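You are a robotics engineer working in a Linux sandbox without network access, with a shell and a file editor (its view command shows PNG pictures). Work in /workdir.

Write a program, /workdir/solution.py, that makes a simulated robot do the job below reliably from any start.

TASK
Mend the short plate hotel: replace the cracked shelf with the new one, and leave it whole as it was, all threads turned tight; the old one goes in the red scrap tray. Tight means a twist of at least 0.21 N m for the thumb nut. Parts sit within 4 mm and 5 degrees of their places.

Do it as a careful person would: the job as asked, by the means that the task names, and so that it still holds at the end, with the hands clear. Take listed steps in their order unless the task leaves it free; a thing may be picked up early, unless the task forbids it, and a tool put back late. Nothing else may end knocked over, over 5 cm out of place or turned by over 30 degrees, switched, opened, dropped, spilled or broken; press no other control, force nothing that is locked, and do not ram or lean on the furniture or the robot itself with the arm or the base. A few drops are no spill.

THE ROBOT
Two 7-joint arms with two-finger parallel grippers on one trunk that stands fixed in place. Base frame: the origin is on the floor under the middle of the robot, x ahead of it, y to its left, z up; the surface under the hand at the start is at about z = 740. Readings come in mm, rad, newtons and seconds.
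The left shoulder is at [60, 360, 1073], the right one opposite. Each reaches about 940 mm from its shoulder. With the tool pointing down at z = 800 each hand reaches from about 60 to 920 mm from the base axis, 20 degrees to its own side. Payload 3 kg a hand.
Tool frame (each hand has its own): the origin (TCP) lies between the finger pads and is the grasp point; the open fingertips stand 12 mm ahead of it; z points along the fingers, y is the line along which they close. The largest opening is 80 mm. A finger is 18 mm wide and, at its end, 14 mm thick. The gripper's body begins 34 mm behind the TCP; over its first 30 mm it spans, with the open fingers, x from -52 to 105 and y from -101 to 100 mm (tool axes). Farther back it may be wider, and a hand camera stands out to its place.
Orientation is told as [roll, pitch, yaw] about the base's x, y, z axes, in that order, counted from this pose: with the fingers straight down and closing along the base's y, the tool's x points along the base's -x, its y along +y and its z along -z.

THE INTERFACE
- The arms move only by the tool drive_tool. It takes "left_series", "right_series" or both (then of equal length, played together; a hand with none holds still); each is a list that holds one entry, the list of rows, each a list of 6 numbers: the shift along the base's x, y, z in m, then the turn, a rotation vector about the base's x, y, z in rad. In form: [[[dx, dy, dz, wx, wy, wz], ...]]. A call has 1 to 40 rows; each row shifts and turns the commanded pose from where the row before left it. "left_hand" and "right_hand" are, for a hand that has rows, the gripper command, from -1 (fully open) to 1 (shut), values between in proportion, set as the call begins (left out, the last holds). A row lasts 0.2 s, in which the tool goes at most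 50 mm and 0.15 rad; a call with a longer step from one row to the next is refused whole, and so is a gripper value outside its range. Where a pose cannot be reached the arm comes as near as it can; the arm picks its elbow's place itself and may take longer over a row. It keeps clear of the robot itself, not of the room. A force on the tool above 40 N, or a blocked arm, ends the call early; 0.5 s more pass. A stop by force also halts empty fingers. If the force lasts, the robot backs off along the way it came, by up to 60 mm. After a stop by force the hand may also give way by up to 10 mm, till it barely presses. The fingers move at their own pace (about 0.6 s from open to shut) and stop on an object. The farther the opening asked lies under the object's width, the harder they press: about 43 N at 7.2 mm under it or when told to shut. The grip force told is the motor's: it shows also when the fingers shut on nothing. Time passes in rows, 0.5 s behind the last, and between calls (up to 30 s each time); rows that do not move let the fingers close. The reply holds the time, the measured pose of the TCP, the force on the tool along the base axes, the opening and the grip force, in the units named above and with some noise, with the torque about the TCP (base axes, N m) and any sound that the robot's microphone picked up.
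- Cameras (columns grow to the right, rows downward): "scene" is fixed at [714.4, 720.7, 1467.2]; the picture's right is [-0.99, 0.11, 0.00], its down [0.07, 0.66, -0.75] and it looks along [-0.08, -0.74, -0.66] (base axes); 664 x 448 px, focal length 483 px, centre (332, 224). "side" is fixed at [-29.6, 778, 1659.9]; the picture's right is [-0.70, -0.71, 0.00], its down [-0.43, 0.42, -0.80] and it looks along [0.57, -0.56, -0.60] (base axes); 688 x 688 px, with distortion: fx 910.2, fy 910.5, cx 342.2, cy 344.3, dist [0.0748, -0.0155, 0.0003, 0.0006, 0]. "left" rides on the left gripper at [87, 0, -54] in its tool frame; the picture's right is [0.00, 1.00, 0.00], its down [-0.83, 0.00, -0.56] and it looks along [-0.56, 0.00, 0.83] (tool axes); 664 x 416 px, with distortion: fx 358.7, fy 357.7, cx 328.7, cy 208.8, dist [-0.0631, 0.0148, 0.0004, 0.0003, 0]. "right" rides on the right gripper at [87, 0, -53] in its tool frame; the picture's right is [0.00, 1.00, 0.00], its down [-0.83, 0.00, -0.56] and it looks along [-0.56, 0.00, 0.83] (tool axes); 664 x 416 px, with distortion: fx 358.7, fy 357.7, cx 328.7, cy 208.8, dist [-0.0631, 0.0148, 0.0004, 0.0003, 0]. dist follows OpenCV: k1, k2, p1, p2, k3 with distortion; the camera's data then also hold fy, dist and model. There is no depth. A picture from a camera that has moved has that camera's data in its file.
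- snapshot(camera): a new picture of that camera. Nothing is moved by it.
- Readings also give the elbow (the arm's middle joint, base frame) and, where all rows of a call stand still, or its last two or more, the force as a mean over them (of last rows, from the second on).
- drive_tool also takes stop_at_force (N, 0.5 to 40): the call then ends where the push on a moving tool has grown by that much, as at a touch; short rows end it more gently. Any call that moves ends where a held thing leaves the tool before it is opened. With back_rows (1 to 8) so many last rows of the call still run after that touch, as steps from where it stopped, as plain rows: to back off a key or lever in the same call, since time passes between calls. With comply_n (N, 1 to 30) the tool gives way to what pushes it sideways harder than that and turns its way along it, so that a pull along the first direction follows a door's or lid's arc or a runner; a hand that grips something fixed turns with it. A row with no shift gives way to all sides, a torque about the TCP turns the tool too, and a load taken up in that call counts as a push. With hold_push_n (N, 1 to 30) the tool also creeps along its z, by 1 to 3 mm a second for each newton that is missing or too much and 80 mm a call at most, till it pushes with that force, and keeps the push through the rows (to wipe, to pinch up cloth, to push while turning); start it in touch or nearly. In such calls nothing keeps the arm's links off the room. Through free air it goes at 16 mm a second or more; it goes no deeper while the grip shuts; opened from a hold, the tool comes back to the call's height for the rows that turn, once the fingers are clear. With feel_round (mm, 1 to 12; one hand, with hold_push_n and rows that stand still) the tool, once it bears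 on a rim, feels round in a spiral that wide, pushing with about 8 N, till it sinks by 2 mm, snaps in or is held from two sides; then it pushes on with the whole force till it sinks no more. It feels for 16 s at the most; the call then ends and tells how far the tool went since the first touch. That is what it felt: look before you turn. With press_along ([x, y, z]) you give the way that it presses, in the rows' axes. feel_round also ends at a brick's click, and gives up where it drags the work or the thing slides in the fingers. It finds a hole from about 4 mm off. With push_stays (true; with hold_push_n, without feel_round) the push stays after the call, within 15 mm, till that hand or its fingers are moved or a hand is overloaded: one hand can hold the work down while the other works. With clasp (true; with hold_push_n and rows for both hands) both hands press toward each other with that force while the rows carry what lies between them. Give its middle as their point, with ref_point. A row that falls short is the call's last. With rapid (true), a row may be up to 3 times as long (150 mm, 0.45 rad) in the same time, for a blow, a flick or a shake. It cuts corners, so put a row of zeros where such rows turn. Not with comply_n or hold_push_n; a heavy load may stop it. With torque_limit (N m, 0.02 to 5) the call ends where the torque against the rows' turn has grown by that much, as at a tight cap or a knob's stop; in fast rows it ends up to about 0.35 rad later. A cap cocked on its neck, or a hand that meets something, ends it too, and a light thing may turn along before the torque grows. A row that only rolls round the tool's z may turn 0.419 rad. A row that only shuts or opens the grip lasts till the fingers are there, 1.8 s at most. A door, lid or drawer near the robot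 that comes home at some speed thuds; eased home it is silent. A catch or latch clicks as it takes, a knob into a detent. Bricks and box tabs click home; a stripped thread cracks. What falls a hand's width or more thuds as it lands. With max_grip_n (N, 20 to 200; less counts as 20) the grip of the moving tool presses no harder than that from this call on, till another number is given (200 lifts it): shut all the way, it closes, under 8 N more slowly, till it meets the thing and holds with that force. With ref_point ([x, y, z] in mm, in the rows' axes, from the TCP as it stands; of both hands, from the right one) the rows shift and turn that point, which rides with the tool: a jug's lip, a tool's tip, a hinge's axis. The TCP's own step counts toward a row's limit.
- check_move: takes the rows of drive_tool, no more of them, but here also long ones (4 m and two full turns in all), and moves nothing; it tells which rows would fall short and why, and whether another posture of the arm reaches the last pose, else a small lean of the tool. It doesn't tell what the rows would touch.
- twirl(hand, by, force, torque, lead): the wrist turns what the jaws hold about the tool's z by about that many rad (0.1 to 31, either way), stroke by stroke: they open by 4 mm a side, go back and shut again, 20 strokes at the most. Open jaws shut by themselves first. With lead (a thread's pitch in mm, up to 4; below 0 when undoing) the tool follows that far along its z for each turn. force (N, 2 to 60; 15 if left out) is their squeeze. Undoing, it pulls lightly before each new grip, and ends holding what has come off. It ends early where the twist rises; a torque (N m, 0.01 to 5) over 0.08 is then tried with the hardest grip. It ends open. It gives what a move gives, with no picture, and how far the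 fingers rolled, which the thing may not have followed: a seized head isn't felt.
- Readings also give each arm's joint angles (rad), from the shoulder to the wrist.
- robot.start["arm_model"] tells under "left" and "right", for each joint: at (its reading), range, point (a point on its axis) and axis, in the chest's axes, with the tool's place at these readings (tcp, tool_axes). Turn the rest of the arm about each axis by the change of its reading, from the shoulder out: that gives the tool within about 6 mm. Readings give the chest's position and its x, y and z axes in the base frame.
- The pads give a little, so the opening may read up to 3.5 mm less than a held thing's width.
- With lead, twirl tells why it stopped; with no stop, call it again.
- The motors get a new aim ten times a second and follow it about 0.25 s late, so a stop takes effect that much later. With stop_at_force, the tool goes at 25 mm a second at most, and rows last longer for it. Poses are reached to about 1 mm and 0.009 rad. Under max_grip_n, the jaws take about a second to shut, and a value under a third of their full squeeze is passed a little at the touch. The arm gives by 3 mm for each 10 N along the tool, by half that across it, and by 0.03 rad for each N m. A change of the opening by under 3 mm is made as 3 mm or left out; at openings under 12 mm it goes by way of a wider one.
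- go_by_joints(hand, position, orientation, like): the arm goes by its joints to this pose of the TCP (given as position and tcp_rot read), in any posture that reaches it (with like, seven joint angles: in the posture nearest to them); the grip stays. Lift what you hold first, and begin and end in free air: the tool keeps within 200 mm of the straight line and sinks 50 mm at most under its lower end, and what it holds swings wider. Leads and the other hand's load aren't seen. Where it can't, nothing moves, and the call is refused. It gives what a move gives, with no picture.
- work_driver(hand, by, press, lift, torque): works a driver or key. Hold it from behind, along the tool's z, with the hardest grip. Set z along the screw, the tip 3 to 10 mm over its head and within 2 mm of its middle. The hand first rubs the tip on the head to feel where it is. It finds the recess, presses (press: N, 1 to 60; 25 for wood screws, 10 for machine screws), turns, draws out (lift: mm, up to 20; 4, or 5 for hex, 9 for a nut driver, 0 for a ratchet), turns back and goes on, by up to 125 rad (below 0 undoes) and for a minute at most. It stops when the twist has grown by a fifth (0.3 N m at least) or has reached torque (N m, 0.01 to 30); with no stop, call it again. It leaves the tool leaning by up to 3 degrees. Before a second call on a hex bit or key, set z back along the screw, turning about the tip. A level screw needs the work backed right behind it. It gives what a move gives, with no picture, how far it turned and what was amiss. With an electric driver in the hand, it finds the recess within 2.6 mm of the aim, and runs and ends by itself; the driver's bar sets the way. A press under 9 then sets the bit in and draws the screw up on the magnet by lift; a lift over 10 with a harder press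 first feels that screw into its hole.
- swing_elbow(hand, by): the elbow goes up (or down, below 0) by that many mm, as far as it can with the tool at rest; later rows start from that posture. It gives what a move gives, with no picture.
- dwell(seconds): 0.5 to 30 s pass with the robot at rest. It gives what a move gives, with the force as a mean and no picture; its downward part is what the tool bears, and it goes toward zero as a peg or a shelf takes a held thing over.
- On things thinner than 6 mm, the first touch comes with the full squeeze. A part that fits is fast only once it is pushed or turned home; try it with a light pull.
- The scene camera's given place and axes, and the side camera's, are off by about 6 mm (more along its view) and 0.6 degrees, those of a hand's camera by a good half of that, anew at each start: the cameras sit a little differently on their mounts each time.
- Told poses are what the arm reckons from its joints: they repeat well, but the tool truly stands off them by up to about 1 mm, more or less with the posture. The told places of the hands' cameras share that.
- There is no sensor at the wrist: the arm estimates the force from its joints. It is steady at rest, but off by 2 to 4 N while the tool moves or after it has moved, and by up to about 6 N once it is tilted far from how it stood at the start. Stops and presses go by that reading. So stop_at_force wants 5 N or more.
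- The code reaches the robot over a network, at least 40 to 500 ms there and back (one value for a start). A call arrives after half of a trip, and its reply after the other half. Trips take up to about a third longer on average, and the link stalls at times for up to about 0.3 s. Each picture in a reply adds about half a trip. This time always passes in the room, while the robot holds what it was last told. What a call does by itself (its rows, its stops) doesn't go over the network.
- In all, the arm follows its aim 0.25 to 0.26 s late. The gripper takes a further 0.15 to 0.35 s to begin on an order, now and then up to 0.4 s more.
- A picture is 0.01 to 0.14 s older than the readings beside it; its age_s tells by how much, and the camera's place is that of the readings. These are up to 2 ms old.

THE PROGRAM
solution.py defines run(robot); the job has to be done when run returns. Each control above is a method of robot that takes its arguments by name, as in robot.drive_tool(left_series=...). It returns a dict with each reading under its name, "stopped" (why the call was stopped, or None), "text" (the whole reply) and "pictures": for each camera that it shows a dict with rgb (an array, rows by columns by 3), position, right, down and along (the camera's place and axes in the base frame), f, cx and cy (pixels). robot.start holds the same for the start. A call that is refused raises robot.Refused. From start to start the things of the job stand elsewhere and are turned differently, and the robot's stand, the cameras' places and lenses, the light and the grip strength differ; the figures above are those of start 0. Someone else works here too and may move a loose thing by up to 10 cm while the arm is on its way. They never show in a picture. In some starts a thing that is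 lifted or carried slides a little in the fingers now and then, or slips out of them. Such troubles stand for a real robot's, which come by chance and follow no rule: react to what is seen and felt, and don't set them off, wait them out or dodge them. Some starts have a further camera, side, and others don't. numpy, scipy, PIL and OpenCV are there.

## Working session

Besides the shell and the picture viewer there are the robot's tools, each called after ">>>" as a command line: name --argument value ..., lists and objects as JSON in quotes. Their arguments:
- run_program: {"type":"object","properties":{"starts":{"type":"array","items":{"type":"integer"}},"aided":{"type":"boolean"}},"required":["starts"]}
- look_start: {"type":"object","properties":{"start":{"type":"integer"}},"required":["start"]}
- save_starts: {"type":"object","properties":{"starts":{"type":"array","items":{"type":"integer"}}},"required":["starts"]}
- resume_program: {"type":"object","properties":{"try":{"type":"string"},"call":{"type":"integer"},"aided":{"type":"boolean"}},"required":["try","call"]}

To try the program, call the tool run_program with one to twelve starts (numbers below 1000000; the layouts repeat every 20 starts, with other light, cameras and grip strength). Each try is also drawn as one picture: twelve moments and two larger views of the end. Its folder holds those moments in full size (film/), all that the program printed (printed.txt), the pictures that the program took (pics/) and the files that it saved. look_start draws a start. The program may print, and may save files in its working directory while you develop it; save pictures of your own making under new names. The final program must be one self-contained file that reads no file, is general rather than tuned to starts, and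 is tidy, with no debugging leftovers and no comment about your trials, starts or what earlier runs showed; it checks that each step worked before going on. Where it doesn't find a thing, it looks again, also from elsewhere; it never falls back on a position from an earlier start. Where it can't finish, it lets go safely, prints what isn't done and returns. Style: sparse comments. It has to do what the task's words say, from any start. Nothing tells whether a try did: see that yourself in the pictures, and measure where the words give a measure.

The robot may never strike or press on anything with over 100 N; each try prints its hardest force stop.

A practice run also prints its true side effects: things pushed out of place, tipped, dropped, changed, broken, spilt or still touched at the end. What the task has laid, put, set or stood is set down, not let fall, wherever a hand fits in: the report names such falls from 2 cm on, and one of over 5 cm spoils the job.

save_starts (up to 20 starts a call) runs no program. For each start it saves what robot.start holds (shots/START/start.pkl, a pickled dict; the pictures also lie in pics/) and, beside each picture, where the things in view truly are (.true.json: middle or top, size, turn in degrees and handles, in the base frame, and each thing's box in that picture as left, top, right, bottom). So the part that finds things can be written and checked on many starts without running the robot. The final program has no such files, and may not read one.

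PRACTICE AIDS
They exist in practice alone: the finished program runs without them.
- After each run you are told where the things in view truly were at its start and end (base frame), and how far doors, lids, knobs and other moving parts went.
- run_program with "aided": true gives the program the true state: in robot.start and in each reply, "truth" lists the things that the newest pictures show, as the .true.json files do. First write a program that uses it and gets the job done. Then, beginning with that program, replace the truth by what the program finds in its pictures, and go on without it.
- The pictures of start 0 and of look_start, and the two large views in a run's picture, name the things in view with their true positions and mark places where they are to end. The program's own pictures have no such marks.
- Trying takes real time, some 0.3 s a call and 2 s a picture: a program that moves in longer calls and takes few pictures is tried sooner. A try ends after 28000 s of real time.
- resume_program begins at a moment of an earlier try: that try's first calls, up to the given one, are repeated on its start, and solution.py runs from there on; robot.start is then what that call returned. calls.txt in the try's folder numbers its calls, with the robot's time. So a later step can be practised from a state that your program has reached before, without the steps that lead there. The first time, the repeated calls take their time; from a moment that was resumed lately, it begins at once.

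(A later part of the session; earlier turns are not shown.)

```bash
cd /workdir; cat vis.py
```

```text
"""Mends the short plate hotel: nut off, top shelf aside, cracked shelf to scrap, new shelf on, all back."""
import math

import cv2
import numpy as np
from scipy.optimize import least_squares
from scipy.spatial.transform import Rotation

# Lengths are in mm. A shelf's frame lies under the middle of its hub, x toward the fork, z up.
TABLE_Z = 740.0
HUB, HUB_H = 18.0, 35.0
HOLE_X, HOLE_Y = 10.25, 7.25
NECK_H = 14.0
FORK_X0, FORK_X1, FORK_Y = 46.0, 186.0, 51.0
RIM, RIM_H = 5.0, 13.0
BAR_X, GAP_Y, FLOOR_H = 66.0, 24.0, 8.0
SHELF_MIDDLE = np.array([84.0, 0.0, 0.0])
NUT_R, NUT_H, NUT_COLLAR, NUT_BORE = 15.8, 19.0, 4.0, 4.1
TOP_SHELF_Z = TABLE_Z + 20.0 + 3 * HUB_H
STUD_ABOVE_HUB = 12.0
PITCH = 1.25
TRAY_SIZE, TRAY_H, TRAY_FLOOR = (250.0, 150.0), 30.0, 4.0
UP = np.array([0.0, 0.0, 1.0])
PALE, TEAL = 0, 1


# ---------------------------------------------------------------- geometry

def rot(vector):
    return Rotation.from_rotvec(vector).as_matrix()


def rotvec(matrix):
    return Rotation.from_matrix(matrix).as_rotvec()


def frame(position=(0, 0, 0), rotation=np.eye(3)):
    pose = np.eye(4)
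    pose[:3, :3], pose[:3, 3] = rotation, position
    return pose


def flat(position, heading=0.0):
    return frame(position, rot(UP * heading))


def inverse(pose):
    return np.linalg.inv(pose)


def apply(pose, points):
    return np.asarray(points, float) @ pose[:3, :3].T + pose[:3, 3]


def nudge(pose, step):
    return pose @ frame(step[:3], rot(step[3:]))


def shifted(pose, offset):
    return frame(offset) @ pose


def difference(pose, other):
    relative = inverse(pose) @ other
    return np.r_[relative[:3, 3], rotvec(relative[:3, :3])]


def heading_of(pose):
    return math.atan2(pose[1, 0], pose[0, 0])


def tilt_of(pose):
    return math.acos(np.clip(pose[2, 2], -1, 1))


def levelled(pose, z):
    return flat((pose[0, 3], pose[1, 3], z), heading_of(pose))


def wrap(angle):
    return (angle + math.pi) % math.tau - math.pi


def distance(pose, other):
    return np.linalg.norm(pose[:3, 3] - other[:3, 3])


def patch(low, high, spacing=6.0):
    xs, ys = (np.linspace(a, b, int((b - a) / spacing) + 2) for a, b in zip(low, high))
    return np.array([(x, y, 0.0) for x in xs for y in ys])


def hidden(eye, points, boxes):
    """Which points the boxes, each (pose, low corner, high corner), hide from the eye."""
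    blocked = np.zeros(len(points), bool)
    for pose, low, high in boxes:
        back = inverse(pose)
        local = apply(back, points)
        rays = apply(back, eye) - local
        rays[np.abs(rays) < 1e-9] = 1e-9
        a, b = (np.add(low, 0.05) - local) / rays, (np.add(high, -0.05) - local) / rays
        enter, leave = np.minimum(a, b).max(1), np.maximum(a, b).min(1)
        blocked |= (enter < leave) & (leave > 0) & (enter < 1)
    return blocked


# ---------------------------------------------------------------- pictures

def sample(image, pixels):
    grid = pixels.reshape(len(pixels), -1, 2).astype(np.float32)
    values = cv2.remap(image, grid[..., 0], grid[..., 1], cv2.INTER_LINEAR, borderMode=cv2.BORDER_REPLICATE)
    return values.reshape(pixels.shape[:-1] + image.shape[2:])


def blur(image, sigma):
    return cv2.GaussianBlur(image, (0, 0), sigma)


class View:
    """A picture with its camera. Colours are kept as log ratios, which shading hardly changes."""

    def __init__(self, picture, mount=np.eye(4), boxes=()):
        self.rgb = np.asarray(picture["rgb"])
        self.size = np.array(self.rgb.shape[1::-1])
        self.focal = np.array([picture["f"], picture.get("fy", picture["f"])])
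        self.centre = np.array([picture["cx"], picture["cy"]]) - 0.5
        self.dist = np.array(picture.get("dist", np.zeros(5)), float)
        axes = np.array([picture["right"], picture["down"], picture["along"]], float).T
        self.told = frame(picture["position"], rot(rotvec(axes)))
        self.pose = self.told @ mount
        self.boxes = list(boxes)
        red, green, blue = cv2.split(np.log(blur(self.rgb.astype(np.float32), 0.7) + 10))
        self.light = (red + green + blue) / 3
        self.warm = red - blue
        self.teal = (green + blue) / 2 - red
        self.features = np.dstack([self.light + 0.5 * self.warm, self.teal])

    @property
    def eye(self):
        return self.pose[:3, 3]

    def project(self, points):
        local = (points - self.eye) @ self.pose[:3, :3]
        depth = np.maximum(local[..., 2], 1e-3)
        x, y = np.clip(local[..., 0] / depth, -3, 3), np.clip(local[..., 1] / depth, -3, 3)
        k1, k2, p1, p2, k3 = self.dist
        r2 = np.minimum(x * x + y * y, 1.6)
        gain = 1 + r2 * (k1 + r2 * (k2 + r2 * k3))
        u = x * gain + 2 * p1 * x * y + p2 * (r2 + 2 * x * x)
        v = y * gain + p1 * (r2 + 2 * y * y) + 2 * p2 * x * y
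        return np.stack([u, v], -1) * self.focal + self.centre

    def at_height(self, pixels, z):
        plain = (np.asarray(pixels, float).reshape(-1, 1, 2) - self.centre) / self.focal
        plain = cv2.undistortPoints(plain, np.eye(3), self.dist).reshape(-1, 2)
        rays = np.c_[plain, np.ones(len(plain))] @ self.pose[:3, :3].T
        return self.eye + rays * ((z - self.eye[2]) / np.minimum(rays[:, 2], -0.05))[:, None]

    def shows(self, points, boxes=(), margin=3):
        pixels = self.project(points)
        inside = ((pixels > margin) & (pixels < self.size - 1 - margin)).all(-1)
        return inside & ~hidden(self.eye, points, self.boxes + list(boxes))

    def blobs(self, mask, least):
        mask = cv2.morphologyEx(mask.astype(np.uint8), cv2.MORPH_OPEN, np.ones((3, 3), np.uint8))
        contours = cv2.findContours(mask, cv2.RETR_EXTERNAL, cv2.CHAIN_APPROX_NONE)[0]
        hulls = [cv2.convexHull(c).reshape(-1, 2) for c in contours if cv2.contourArea(c) >= least]
        return sorted(hulls, key=cv2.contourArea, reverse=True)


class Plan:
    """A view's picture laid out on a level plane around a point."""
    CELL = 2.0

    def __init__(self, view, z, around, half=400):
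        self.corner = np.array(around[:2], float) - half
        steps = np.arange(0, 2 * half, self.CELL)
        x, y = np.meshgrid(self.corner[0] + steps, self.corner[1] + steps)
        self.points = np.dstack([x, y, np.full_like(x, z)])
        self.pixels = view.project(self.points)
        self.seen = view.shows(self.points.reshape(-1, 3)).reshape(x.shape)

    def cells(self, points):
        return (points[..., :2] - self.corner) / self.CELL


# ---------------------------------------------------------------- fitting known shapes to edges

def shelf_outline():
    inner, lip = FORK_Y - RIM, FORK_X1 - RIM
    chains = [
        (HUB_H, 2.0, [(HUB, HUB), (-HUB, HUB), (-HUB, -HUB), (HUB, -HUB), (HUB, HUB)]),
        (HUB_H, 1.5, [(HOLE_X, HOLE_Y), (HOLE_X, -HOLE_Y), (-HOLE_X, -HOLE_Y), (-HOLE_X, HOLE_Y), (HOLE_X, HOLE_Y)]),
        (FLOOR_H, 4.0, [(lip, -GAP_Y), (BAR_X, -GAP_Y), (BAR_X, GAP_Y), (lip, GAP_Y)]),
        (RIM_H, 6.0, [(lip, -GAP_Y), (lip, -inner), (FORK_X0 + RIM, -inner), (FORK_X0 + RIM, inner),
                      (lip, inner), (lip, GAP_Y)]),
        (RIM_H, 3.5, [(FORK_X1, GAP_Y), (FORK_X1, FORK_Y), (FORK_X0, FORK_Y), (FORK_X0, HUB)]),
        (RIM_H, 3.5, [(FORK_X0, -HUB), (FORK_X0, -FORK_Y), (FORK_X1, -FORK_Y), (FORK_X1, -GAP_Y)]),
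        (NECK_H, 3.0, [(FORK_X0, HUB), (HUB, HUB)]),
        (NECK_H, 3.0, [(HUB, -HUB), (FORK_X0, -HUB)]),
    ]
    rows = []
    for z, spacing, corners in chains:
        for a, b in zip(corners, corners[1:]):
            a, b = np.array([*a, z]), np.array([*b, z])
            length = np.linalg.norm(b - a)
            way = (b - a) / length
            for s in np.linspace(1.5, length - 1.5, int((length - 3) / spacing) + 1):
                rows.append([*(a + way * s), *np.cross(way, UP), PALE])
    return np.array(rows)


# A shape gives rows of (point, direction across the edge toward its weaker side, feature) and its solid boxes.
SHELF_EDGES = shelf_outline()
SHELF_BOXES = [((-HUB, -HUB, 0), (HUB, HUB, HUB_H)), ((HUB, -HUB, 0), (FORK_X0, HUB, NECK_H)),
               ((FORK_X0, -FORK_Y, 0), (FORK_X0 + RIM, FORK_Y, RIM_H)),
               ((FORK_X0, FORK_Y - RIM, 0), (FORK_X1, FORK_Y, RIM_H)),
               ((FORK_X0, -FORK_Y, 0), (FORK_X1, RIM - FORK_Y, RIM_H))]


def shelf_shape(eye):
    return SHELF_EDGES, SHELF_BOXES


def nut_shape(eye):
    rows = []
    for i, angle in enumerate(np.linspace(0, math.tau, 60, endpoint=False)):
        out = np.array([math.cos(angle), math.sin(angle), 0.0])
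        facing = out @ (eye - out * NUT_R) / np.linalg.norm(eye)
        if facing < 0.02:
            rows.append([*(out * NUT_R + UP * NUT_H), *out, TEAL])
        else:
            rows.append([*(out * NUT_R + UP * NUT_COLLAR), *out, TEAL])
            if facing > 0.15:
                rows.append([*(out * NUT_R + UP * NUT_H), *out, PALE])
        if i % 3 == 0:
            rows.append([*(out * NUT_BORE + UP * NUT_H), *-out, PALE])
    return np.array(rows), []


def hotel_shape(eye):
    nut = nut_shape(eye - UP * HUB_H)[0]
    nut[:, 2] += HUB_H
    cover = (np.eye(4), (-NUT_R, -NUT_R, HUB_H + NUT_COLLAR), (NUT_R, NUT_R, HUB_H + NUT_H))
    return np.vstack([SHELF_EDGES[~hidden(eye, SHELF_EDGES[:, :3], [cover])], nut]), SHELF_BOXES


def visible_edges(view, shape, pose):
    edges, boxes = shape(apply(inverse(pose), view.eye))
    edges = edges[view.shows(apply(pose, edges[:, :3]), [(pose, *box) for box in boxes])]
    points, outward = edges[:, :3], edges[:, 3:6]
    pixels = view.project(apply(pose, points))
    along = view.project(apply(pose, points + 0.3 * np.cross(UP, outward))) - pixels
    normals = along[:, ::-1] * (1, -1) / (np.linalg.norm(along, axis=1, keepdims=True) + 1e-9)
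    normals *= np.sign(((view.project(apply(pose, points + 0.3 * outward)) - pixels) * normals).sum(1))[:, None]
    return points, pixels, normals, edges[:, 6] == TEAL


def edge_hits(view, pixels, normals, teal, reach):
    """Offset along each normal to the likeliest falling edge, and that edge's weight."""
    offsets = np.arange(-reach - 1.5, reach + 1.6, 0.5)
    aside = (normals[:, ::-1] * (1, -1))[:, None, None] * np.array([-2, 0, 2])[:, None]
    grid = pixels[:, None, None] + normals[:, None, None] * offsets[:, None, None] + aside
    values = sample(view.features, grid).mean(2)
    profile = np.where(teal[:, None], values[..., TEAL], values[..., PALE])
    fall = profile[:, :-4] - profile[:, 4:]
    before, middle, after, offsets = fall[:, :-2], fall[:, 1:-1], fall[:, 2:], offsets[3:-3]
    merit = np.sqrt(np.maximum(middle, 0)) * np.exp(-0.5 * (offsets / reach) ** 2)
    merit *= (middle >= before) & (middle > after)
    best = np.arange(len(merit)), merit.argmax(1)
    a, b, c = before[best], middle[best], after[best]
    offset = offsets[best[1]] + np.clip(0.25 * (a - c) / np.minimum(a - 2 * b + c, -1e-6), -0.3, 0.3)
    return offset, np.clip((b - 0.015) / 0.04, 0, 1) * (merit[best] > 0)


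def refine(view, shape, pose, guess, spread):
    """Pulls the pose onto the edges. Returns it with the share and the number of edge points that match."""
    steps = np.diag([0.05] * 3 + [0.0005] * 3)
    for reach in (5, 4, 3, 2.5, 2, 2):
        points, pixels, normals, teal = visible_edges(view, shape, pose)
        if len(points) < 25:
            return pose, 0.0, 0.0
        offset, weight = edge_hits(view, pixels, normals, teal, reach)
        slope = np.array([((view.project(apply(nudge(pose, s), points)) - pixels) * normals).sum(1) / s.sum()
                          for s in steps]).T
        prior, drift, step = 1 / np.square(spread), difference(guess, pose), np.zeros(6)
        for scale in (reach, reach / 2, reach / 4):
            robust = weight / (1 + ((offset - slope @ step) / scale) ** 2)
            step = np.linalg.solve(slope.T * robust @ slope + np.diag(prior), slope.T @ (robust * offset) - prior * drift)
        pose = nudge(pose, step)
    matched = (weight * np.exp(-0.5 * ((offset - slope @ step) / 0.9) ** 2)).sum()
    return pose, matched / len(points), matched


def fit(view, shape, guess, spread, tries=2500, keep=5):
    """The best pose within about the spread (3 shifts, 3 turns, in the thing's axes) and its share of matches."""
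    points, _, normals, teal = (part[::2] for part in visible_edges(view, shape, guess))
    if len(points) < 12:
        return guess, 0.0
    steps = np.random.default_rng(0).uniform(-1.5, 1.5, (tries, 6)) * spread
    steps[0] = 0
    moved = points @ rot(steps[:, 3:]).transpose(0, 2, 1) + steps[:, None, :3]
    pixels = view.project(apply(guess, moved))
    soft = blur(view.features, 2.0)
    fall = sample(soft, pixels - 3 * normals) - sample(soft, pixels + 3 * normals)
    score = np.tanh(np.where(teal, fall[..., TEAL], fall[..., PALE]) / 0.12).mean(1)
    seeds = [0, *np.argsort(-score)[:keep]]
    results = [refine(view, shape, nudge(guess, steps[i]), guess, spread) for i in seeds]
    return max(results, key=lambda result: result[1] * result[2])[:2]


def calibrate(sightings):
    """From (told camera pose, thing in the camera's frame): the camera's true seat and the thing's pose."""
    start = sightings[0][0] @ sightings[0][1]
    hub_top = frame(UP * HUB_H)

    def residuals(x):
        mount, thing = nudge(np.eye(4), x[:6]), nudge(start, x[6:])
        errors = [difference(thing @ hub_top, told @ mount @ seen @ hub_top) / ([0.4] * 3 + [0.005] * 3)
                  for told, seen in sightings]
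        return np.concatenate([*errors, x[:6] / ([3.0] * 3 + [0.006] * 3)])

    result = least_squares(residuals, np.zeros(12), x_scale=([1.0] * 3 + [0.01] * 3) * 2, loss="soft_l1")
    return nudge(np.eye(4), result.x[:6]), nudge(start, result.x[6:]), np.abs(result.fun[:-6]).max()


# ---------------------------------------------------------------- finding things

ON_TABLE = np.array([4.0, 4.0, 3.0, 0.01, 0.01, 0.05])


def teal_spots(view, z):
    """Places where a teal blob would have the nut's size if its middle stood at that height."""
    spots = []
    for hull in view.blobs(view.teal > np.median(view.teal) + 0.3, 30):
        (u, v), radius = cv2.minEnclosingCircle(hull)
        spot = view.at_height((u, v), z)[0]
        depth = (spot - view.eye) @ view.pose[:3, 2]
        if 0.65 < radius * depth / view.focal[0] / NUT_R < 1.6:
            spots.append(spot)
    return spots


def find_hotel(view):
    """The top shelf's pose, with the share of matches. The leaflet's drawn nuts have no shelf under them."""
    best = None, 0.0
    soft = blur(view.features[..., PALE], 1.5)
    for spot in teal_spots(view, TOP_SHELF_Z + HUB_H + 12):
        guesses = [flat((spot[0], spot[1], TOP_SHELF_Z), h) for h in np.arange(0, math.tau, 0.04)]
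        scores = []
        for guess in guesses:
            _, pixels, normals, _ = visible_edges(view, shelf_shape, guess)
            scores.append(len(pixels) and np.tanh((sample(soft, pixels - 2 * normals) -
                                                   sample(soft, pixels + 2 * normals)) / 0.12).sum())
        found = fit(view, hotel_shape, guesses[int(np.argmax(scores))], np.array([5, 5, 6, 0.015, 0.015, 0.06]), 1000, 3)
        if found[1] > best[1]:
            best = found
    return best


def find_shelves(view, around, z=TABLE_Z):
    """Shelves that lie flat at that height, as (pose, share of matches), the best first."""
    plan = Plan(view, z + 11, around)
    image = blur(sample(view.features[..., PALE], plan.pixels), 1.0)
    slopes = [cv2.Sobel(image, cv2.CV_32F, *order, scale=0.25) for order in ((1, 0), (0, 1))]
    gain = plan.seen / np.sqrt(slopes[0] ** 2 + slopes[1] ** 2 + 0.06 ** 2)
    slopes = [(slope * gain).astype(np.float32) for slope in slopes]
    edges = SHELF_EDGES[SHELF_EDGES[:, 2] < HUB_H]
    score, headings, half = np.zeros_like(image), np.zeros_like(image), 60
    for heading in np.arange(0, math.tau, math.radians(4)):
        turn = rot(UP * heading)
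        cells = np.rint((edges[:, :3] - SHELF_MIDDLE) @ turn.T / plan.CELL).astype(int) + half
        total = 0
        for slope, outward in zip(slopes, (edges[:, 3:6] @ turn.T).T):
            kernel = np.zeros((2 * half + 1, 2 * half + 1), np.float32)
            np.add.at(kernel, (cells[:, 1], cells[:, 0]), -outward / len(edges))
            total = total + cv2.filter2D(slope, -1, kernel, borderType=cv2.BORDER_CONSTANT)
        headings[total > score] = heading
        score = np.maximum(score, total)
    found = []
    for _ in range(6):
        _, peak, _, (column, row) = cv2.minMaxLoc(score)
        if peak < 0.12:
            break
        cv2.circle(score, (column, row), 15, 0, -1)
        guess = flat((*plan.points[row, column, :2], z), headings[row, column]) @ frame(-SHELF_MIDDLE)
        pose, share = fit(view, shelf_shape, guess, ON_TABLE, 600, 2)
        if share > 0.55 and view.shows(apply(pose, SHELF_EDGES[:, :3])).mean() > 0.4:
            if not any(distance(pose, other) < 20 for other, _ in found):
                found.append((pose, share))
    return sorted(found, key=lambda item: -item[1])


def warmth(view, points):
    points = points[view.shows(points)]
    return np.median(sample(view.warm, view.project(points))) if len(points) else np.nan


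def is_yellowed(view, pose):
    deck = np.vstack([patch((70, y), (175, y + 12)) for y in (-40, 28)]) + UP * FLOOR_H
    return warmth(view, apply(pose, deck)) > np.median(view.warm) + 0.38


def find_tray(view):
    """The pose of the tray's floor, x along its length."""
    for hull in view.blobs(-view.teal > np.median(-view.teal) + 0.4, 600)[:2]:
        outlines = [view.at_height(hull, TABLE_Z + h)[:, :2].astype(np.float32) for h in (4, TRAY_H)]
        area, common = cv2.intersectConvexConvex(*map(cv2.convexHull, outlines))
        if area <= 0:
            continue
        middle, sides, angle = cv2.minAreaRect(common)
        if np.abs(np.subtract(sorted(sides, reverse=True), TRAY_SIZE)).max() < 14:
            return flat((*middle, TABLE_Z + TRAY_FLOOR), math.radians(angle + 90 * (sides[0] < sides[1])))
    return None


class Room:
    """How far each place on the table is from anything but bare, seen table."""

    def __init__(self, views, around, without=()):
        bare = False
        for view in views:
            self.plan = plan = Plan(view, TABLE_Z, around, 500)
            soft = blur(view.features, 1.6)
            slope = np.hypot(*(cv2.Sobel(soft, cv2.CV_32F, *order, scale=0.125) for order in ((1, 0), (0, 1)))).max(2)
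            tint = np.abs(soft[..., TEAL] - np.median(view.teal))
            bare = bare | plan.seen & (sample(slope, plan.pixels) < 0.018) & (sample(tint, plan.pixels) < 0.25)
        bare = bare.astype(np.uint8)
        for points in without:
            for view in views:
                shadow = np.vstack([points, view.at_height(view.project(points + UP * HUB_H), TABLE_Z)])
                hull = cv2.convexHull(np.rint(plan.cells(shadow)).astype(np.int32))
                cv2.fillConvexPoly(bare, hull, 1)
                cv2.polylines(bare, [hull], True, 1, 10)
        count, labels, stats, _ = cv2.connectedComponentsWithStats(1 - bare)
        bare[(stats[:, cv2.CC_STAT_AREA] < 12)[labels]] = 1
        self.free = cv2.distanceTransform(np.pad(bare, 1), cv2.DIST_L2, 5)[1:-1, 1:-1] * plan.CELL

    def clearance(self, points):
        return float(sample(self.free, self.plan.cells(points)).min())
```

```bash
cd /workdir; cat base.py; cat kin.py; cat geo.py; cat tv.py; cat t1.py; cat mont.py; ls; ls runs
```

```text
import math, time
import numpy as np, cv2
from scipy.spatial.transform import Rotation as Rot
R0=np.diag([-1.,1.,-1.])
def rpy(r,p,y): return Rot.from_euler('xyz',[r,p,y]).as_matrix()@R0
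class Arm:
    def __init__(s,robot,side):
        s.r=robot; s.side=side; s.last=robot.start
        s.sync()
    def sync(s):
        s.p=np.array(s.last[s.side+'_position'],float); s.R=rpy(*s.last[s.side+'_tcp_rot'])
    def go(s,p=None,R=None,step=40,turn=0.14,grip=None,hold=0,**k):
        p=s.p if p is None else np.array(p,float); R=s.R if R is None else R
        w=Rot.from_matrix(R@s.R.T).as_rotvec(); d=p-s.p
        n=max(1,int(math.ceil(max(np.linalg.norm(d)/step,np.linalg.norm(w)/turn))))
        rows=[list(d/n/1000)+list(w/n)]*n+[[0]*6]*hold
        while rows:
            a={s.side+'_series':[rows[:40]]}; rows=rows[40:]
            if grip is not None: a[s.side+'_hand']=grip
            s.last=s.r.drive_tool(**a,**k)
            if s.last['stopped']: break
        s.p=p; s.R=R
        L=s.last
        print(s.side,'t',L['time_s'],'want',p.round(1),'at',L[s.side+'_position'],L[s.side+'_tcp_rot'],'F',L[s.side+'_wrist_force'],'M',L[s.side+'_moment'],'w',L[s.side+'_grip_width'],L[s.side+'_finger_force'],'q',np.round(L[s.side+'_joint angles'],2).tolist(),'elb',L[s.side+'_elbow'][1],L['stopped'])
        if L['stopped']: s.sync()
        if L['stopped'] and 'stop_at_force' not in k and 'torque_limit' not in k: raise SystemError('stopped')
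        return L
    def yaw(s):
        q=s.last[s.side+'_joint angles']; g=(q[0]+q[2]-q[6])*(1 if s.side=='right' else -1)
        y=math.atan2(-s.R[0,1],s.R[1,1])
        return y+2*math.pi*round((g-y)/2/math.pi)
    def spin(s,y):
        y0=s.yaw(); n=int(abs(y-y0)/2.5)+1
        for i in range(n): s.go(None,rpy(0,0,y0+(y-y0)*(i+1)/n))
    def snap(s):
        return s.r.snapshot(camera=s.side)
def short(L,side):
    return ' '.join(str(x) for x in ['t',L['time_s'],'at',L[side+'_position'],L[side+'_tcp_rot'],'F',L[side+'_wrist_force'],'M',L[side+'_moment'],'w',L[side+'_grip_width'],L[side+'_finger_force'],'q',np.round(L[side+'_joint angles'],2).tolist(),'elb',L[side+'_elbow'][1],L['stopped']])
def extra(L):
    return [l for l in L['text'].split('\n') if not l.startswith(('left_','right_','chest','time_s'))]
def tilted(heading,tilt):
    # heading: direction from block to fork
    return Rot.from_euler('z',heading+math.pi).as_matrix()@Rot.from_euler('y',tilt).as_matrix()@R0

def truth(L,names=('thumb nut','shelf','cracked shelf','new shelf')):
    print('   T',[(t['name'][:3],t['centre'],t['yaw'],t['tilt']) for t in L['truth'] if t['name'] in names and not (t['name']=='shelf' and t['centre'][2] in(776,777,778,811,812))])
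import pickle,numpy as np,math
from scipy.spatial.transform import Rotation as Rot
from base import *
class Kin:
    def __init__(s,m,chest=(0,0,1073)):
        s.q0=np.array(m['at']); s.lim=np.array(m['range']); s.pt=np.array(m['point'])+chest; s.ax=np.array(m['axis']); s.ax/=np.linalg.norm(s.ax,axis=1)[:,None]
        s.tcp=np.array(m['tcp'])+chest; s.R=np.array(m['tool_axes']).T
    def fk(s,q):
        R=np.eye(3); t=np.zeros(3); P=[];A=[]
        for i in range(7):
            p=R@s.pt[i]+t; a=R@s.ax[i]; P.append(p); A.append(a)
            Q=cv2.Rodrigues(a*(q[i]-s.q0[i]))[0]
            R=Q@R; t=Q@(t-p)+p
        return R@s.tcp+t,R@s.R,np.array(P),np.array(A)
    def ik(s,p,R,q,q3=None):
        q=np.array(q,float)
        if q3 is not None: q[2]=q3
        for it in range(80):
            x,Q,P,A=s.fk(q)
            e=np.r_[(p-x)/300,cv2.Rodrigues(R@Q.T)[0].ravel()]
            if np.abs(e).max()<1e-4: return q,P
            J=np.r_[np.cross(A,x-P).T/300,A.T]
            if q3 is not None: J[:,2]=0
            d=J.T@np.linalg.solve(J@J.T+1e-3*np.eye(6),e)
            q+=d*min(1,0.3/np.abs(d).max())
        return None,None
m=pickle.load(open('shots/0/start.pkl','rb'))['arm_model']
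KR=Kin(m['right']); KL=Kin(m['left'])
if __name__=='__main__':
    np.set_printoptions(precision=2,suppress=True,linewidth=150)
    x,Q,P,A=KR.fk([-0.592, 0.829, 1.138, 1.801, -0.726, 0.909, -3.599]); print(x,P[3],P[4])
    for (px,py) in [(575,-105),(575,-205),(675,-105),(775,-105)]:
        for name,p,R in [('G1 post',[px,py,860],tilted(math.pi/2,0.75)),('G1 park',[px-160,py-50,765],tilted(math.pi/2,0.75)),('G1 tray',[px+20,py-290,770],tilted(math.pi/2,0.75))]:
            for q3 in (-0.4,0,0.4):
                q,P=KR.ik(np.array(p,float),R,[0.1,0.2,0,2,-0.6,1.3,1.6],q3)
                print(px,py,name,q3,None if q is None else (q,P[3].round(),P[4].round(),P[6].round()))
import json,cv2,numpy as np,pickle
def load(path):
    d=json.load(open(path.replace('.png','.json')))
    d={k:(np.array(v,float) if isinstance(v,list) else v) for k,v in d.items()}
    d['rgb']=cv2.imread(path)[:,:,::-1].copy()
    return d
def K(c): return np.array([[c['f'],0,c['cx']],[0,c.get('fy',c['f']),c['cy']],[0,0,1.]])
def axes(c): return np.array([c['right'],c['down'],c['along']],float)
def ray(c,uv):
    uv=np.array(uv,float).reshape(-1,1,2)
    n=cv2.undistortPoints(uv,K(c),np.array(c.get('dist',np.zeros(5)),float)).reshape(-1,2)
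    d=np.c_[n,np.ones(len(n))]@axes(c)
    return d/np.linalg.norm(d,axis=1,keepdims=True)
def onz(c,uv,z):
    d=ray(c,uv); p=c['position']
    return p+d*((z-p[2])/d[:,2])[:,None]
def proj(c,P):
    q=(np.array(P,float).reshape(-1,3)-c['position'])@axes(c).T
    x=q[:,0]/q[:,2]; y=q[:,1]/q[:,2]
    k1,k2,p1,p2,k3=c.get('dist',np.zeros(5)); r2=x*x+y*y; g=1+k1*r2+k2*r2*r2+k3*r2**3
    xd=x*g+2*p1*x*y+p2*(r2+2*x*x); yd=y*g+p1*(r2+2*y*y)+2*p2*x*y
    return np.c_[c['f']*xd+c['cx'],c.get('fy',c['f'])*yd+c['cy']]
def ortho(c,z,x0,x1,y0,y1,s):
    # rows: x decreasing, cols: y decreasing
    xs=np.arange(x1,x0,-1/s); ys=np.arange(y1,y0,-1/s)
    X,Y=np.meshgrid(xs,ys,indexing='ij')
    P=np.c_[X.ravel(),Y.ravel(),np.full(X.size,z)]
    uv=proj(c,P).reshape(*X.shape,2).astype(np.float32)
    uv[(((P-c['position'])@c['along'])<=0).reshape(X.shape)]=-1
    return cv2.remap(c['rgb'],uv[...,0],uv[...,1],cv2.INTER_LINEAR)[:,:,::-1].copy()
import glob,json,time,sys
from vis import *
from geo import load
from mont import mont
np.set_printoptions(precision=1,suppress=True,linewidth=170)
def draw(view,shape,pose,sc=1,col=(0,0,255),im=None):
    if im is None: im=cv2.resize(view.rgb[:,:,::-1],None,fx=sc,fy=sc,interpolation=cv2.INTER_CUBIC)
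    for u,v in visible_edges(view,shape,pose)[1]:
        cv2.circle(im,(int((u+.5)*sc*16-8),int((v+.5)*sc*16-8)),12,col,-1,cv2.LINE_AA,4)
    return im
def true(s):
    T={}
    for f in glob.glob(f'shots/{s%20}/pics/*.true.json'):
        for t in json.load(open(f))['things']: T[t['name']]=t
    n=T['thumb nut']['centre']; t=T['new shelf']
    return flat((n[0],n[1],865),math.pi/2), flat((*t['centre'][:2],740),math.radians(t['yaw']+180))@frame(-SHELF_MIDDLE)
def err(a,b):
    d=difference(a,b); return np.r_[d[:3],np.degrees(d[3:])]
from tv import *
for s in range(20):
    H,N=true(s); out=[]
    for c in ('right','left','scene','side'):
        v=View(load(f'shots/{s}/pics/000_{c}.png')); t=time.time()
        p,q=find_hotel(v)
        out.append(f"{c[:2]} "+('-' if p is None else f'{q:.2f}/{distance(p,H):.0f}/{err(H,p)[5]:.0f}'))
        if c in('left','scene'):
            f=find_shelves(v,H[:3,3]+[0,250,0]); out.append('['+' '.join(f'{q:.2f}/{distance(p,N):.0f}' for p,q in f)+']')
    print(s,*out,round(time.time()-t,1))
import sys,cv2,numpy as np
def mont(files,out,cols=3,w=664,labels=None):
    ims=[]
    for i,f in enumerate(files):
        im=cv2.imread(f) if isinstance(f,str) else f
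        s=w/im.shape[1]
        im=cv2.resize(im,None,fx=s,fy=s,interpolation=cv2.INTER_AREA if s<1 else cv2.INTER_CUBIC)
        lab=labels[i] if labels else (f[-28:] if isinstance(f,str) else str(i))
        cv2.putText(im,lab,(4,14),0,0.5,(0,255,255),1)
        ims.append(im)
    h=max(i.shape[0] for i in ims)
    rows=(len(ims)+cols-1)//cols
    M=np.zeros((rows*h,cols*w,3),np.uint8)
    for i,im in enumerate(ims):
        M[(i//cols)*h:(i//cols)*h+im.shape[0],(i%cols)*w:(i%cols)*w+im.shape[1]]=im[:,:w]
    cv2.imwrite(out,M)
if __name__=='__main__':
    mont(sys.argv[4:],sys.argv[1],int(sys.argv[2]),int(sys.argv[3]))
base.py
dims.py
geo.py
kin.py
mont.py
old
pics
runs
shots
solution.py
start0
t1.py
tv.py
v
vis.py
002_start0
003_start0
004_start0
005_start0
006_start1
006_start10
006_start13
006_start16
006_start17
006_start4
006_start5
006_start9
```

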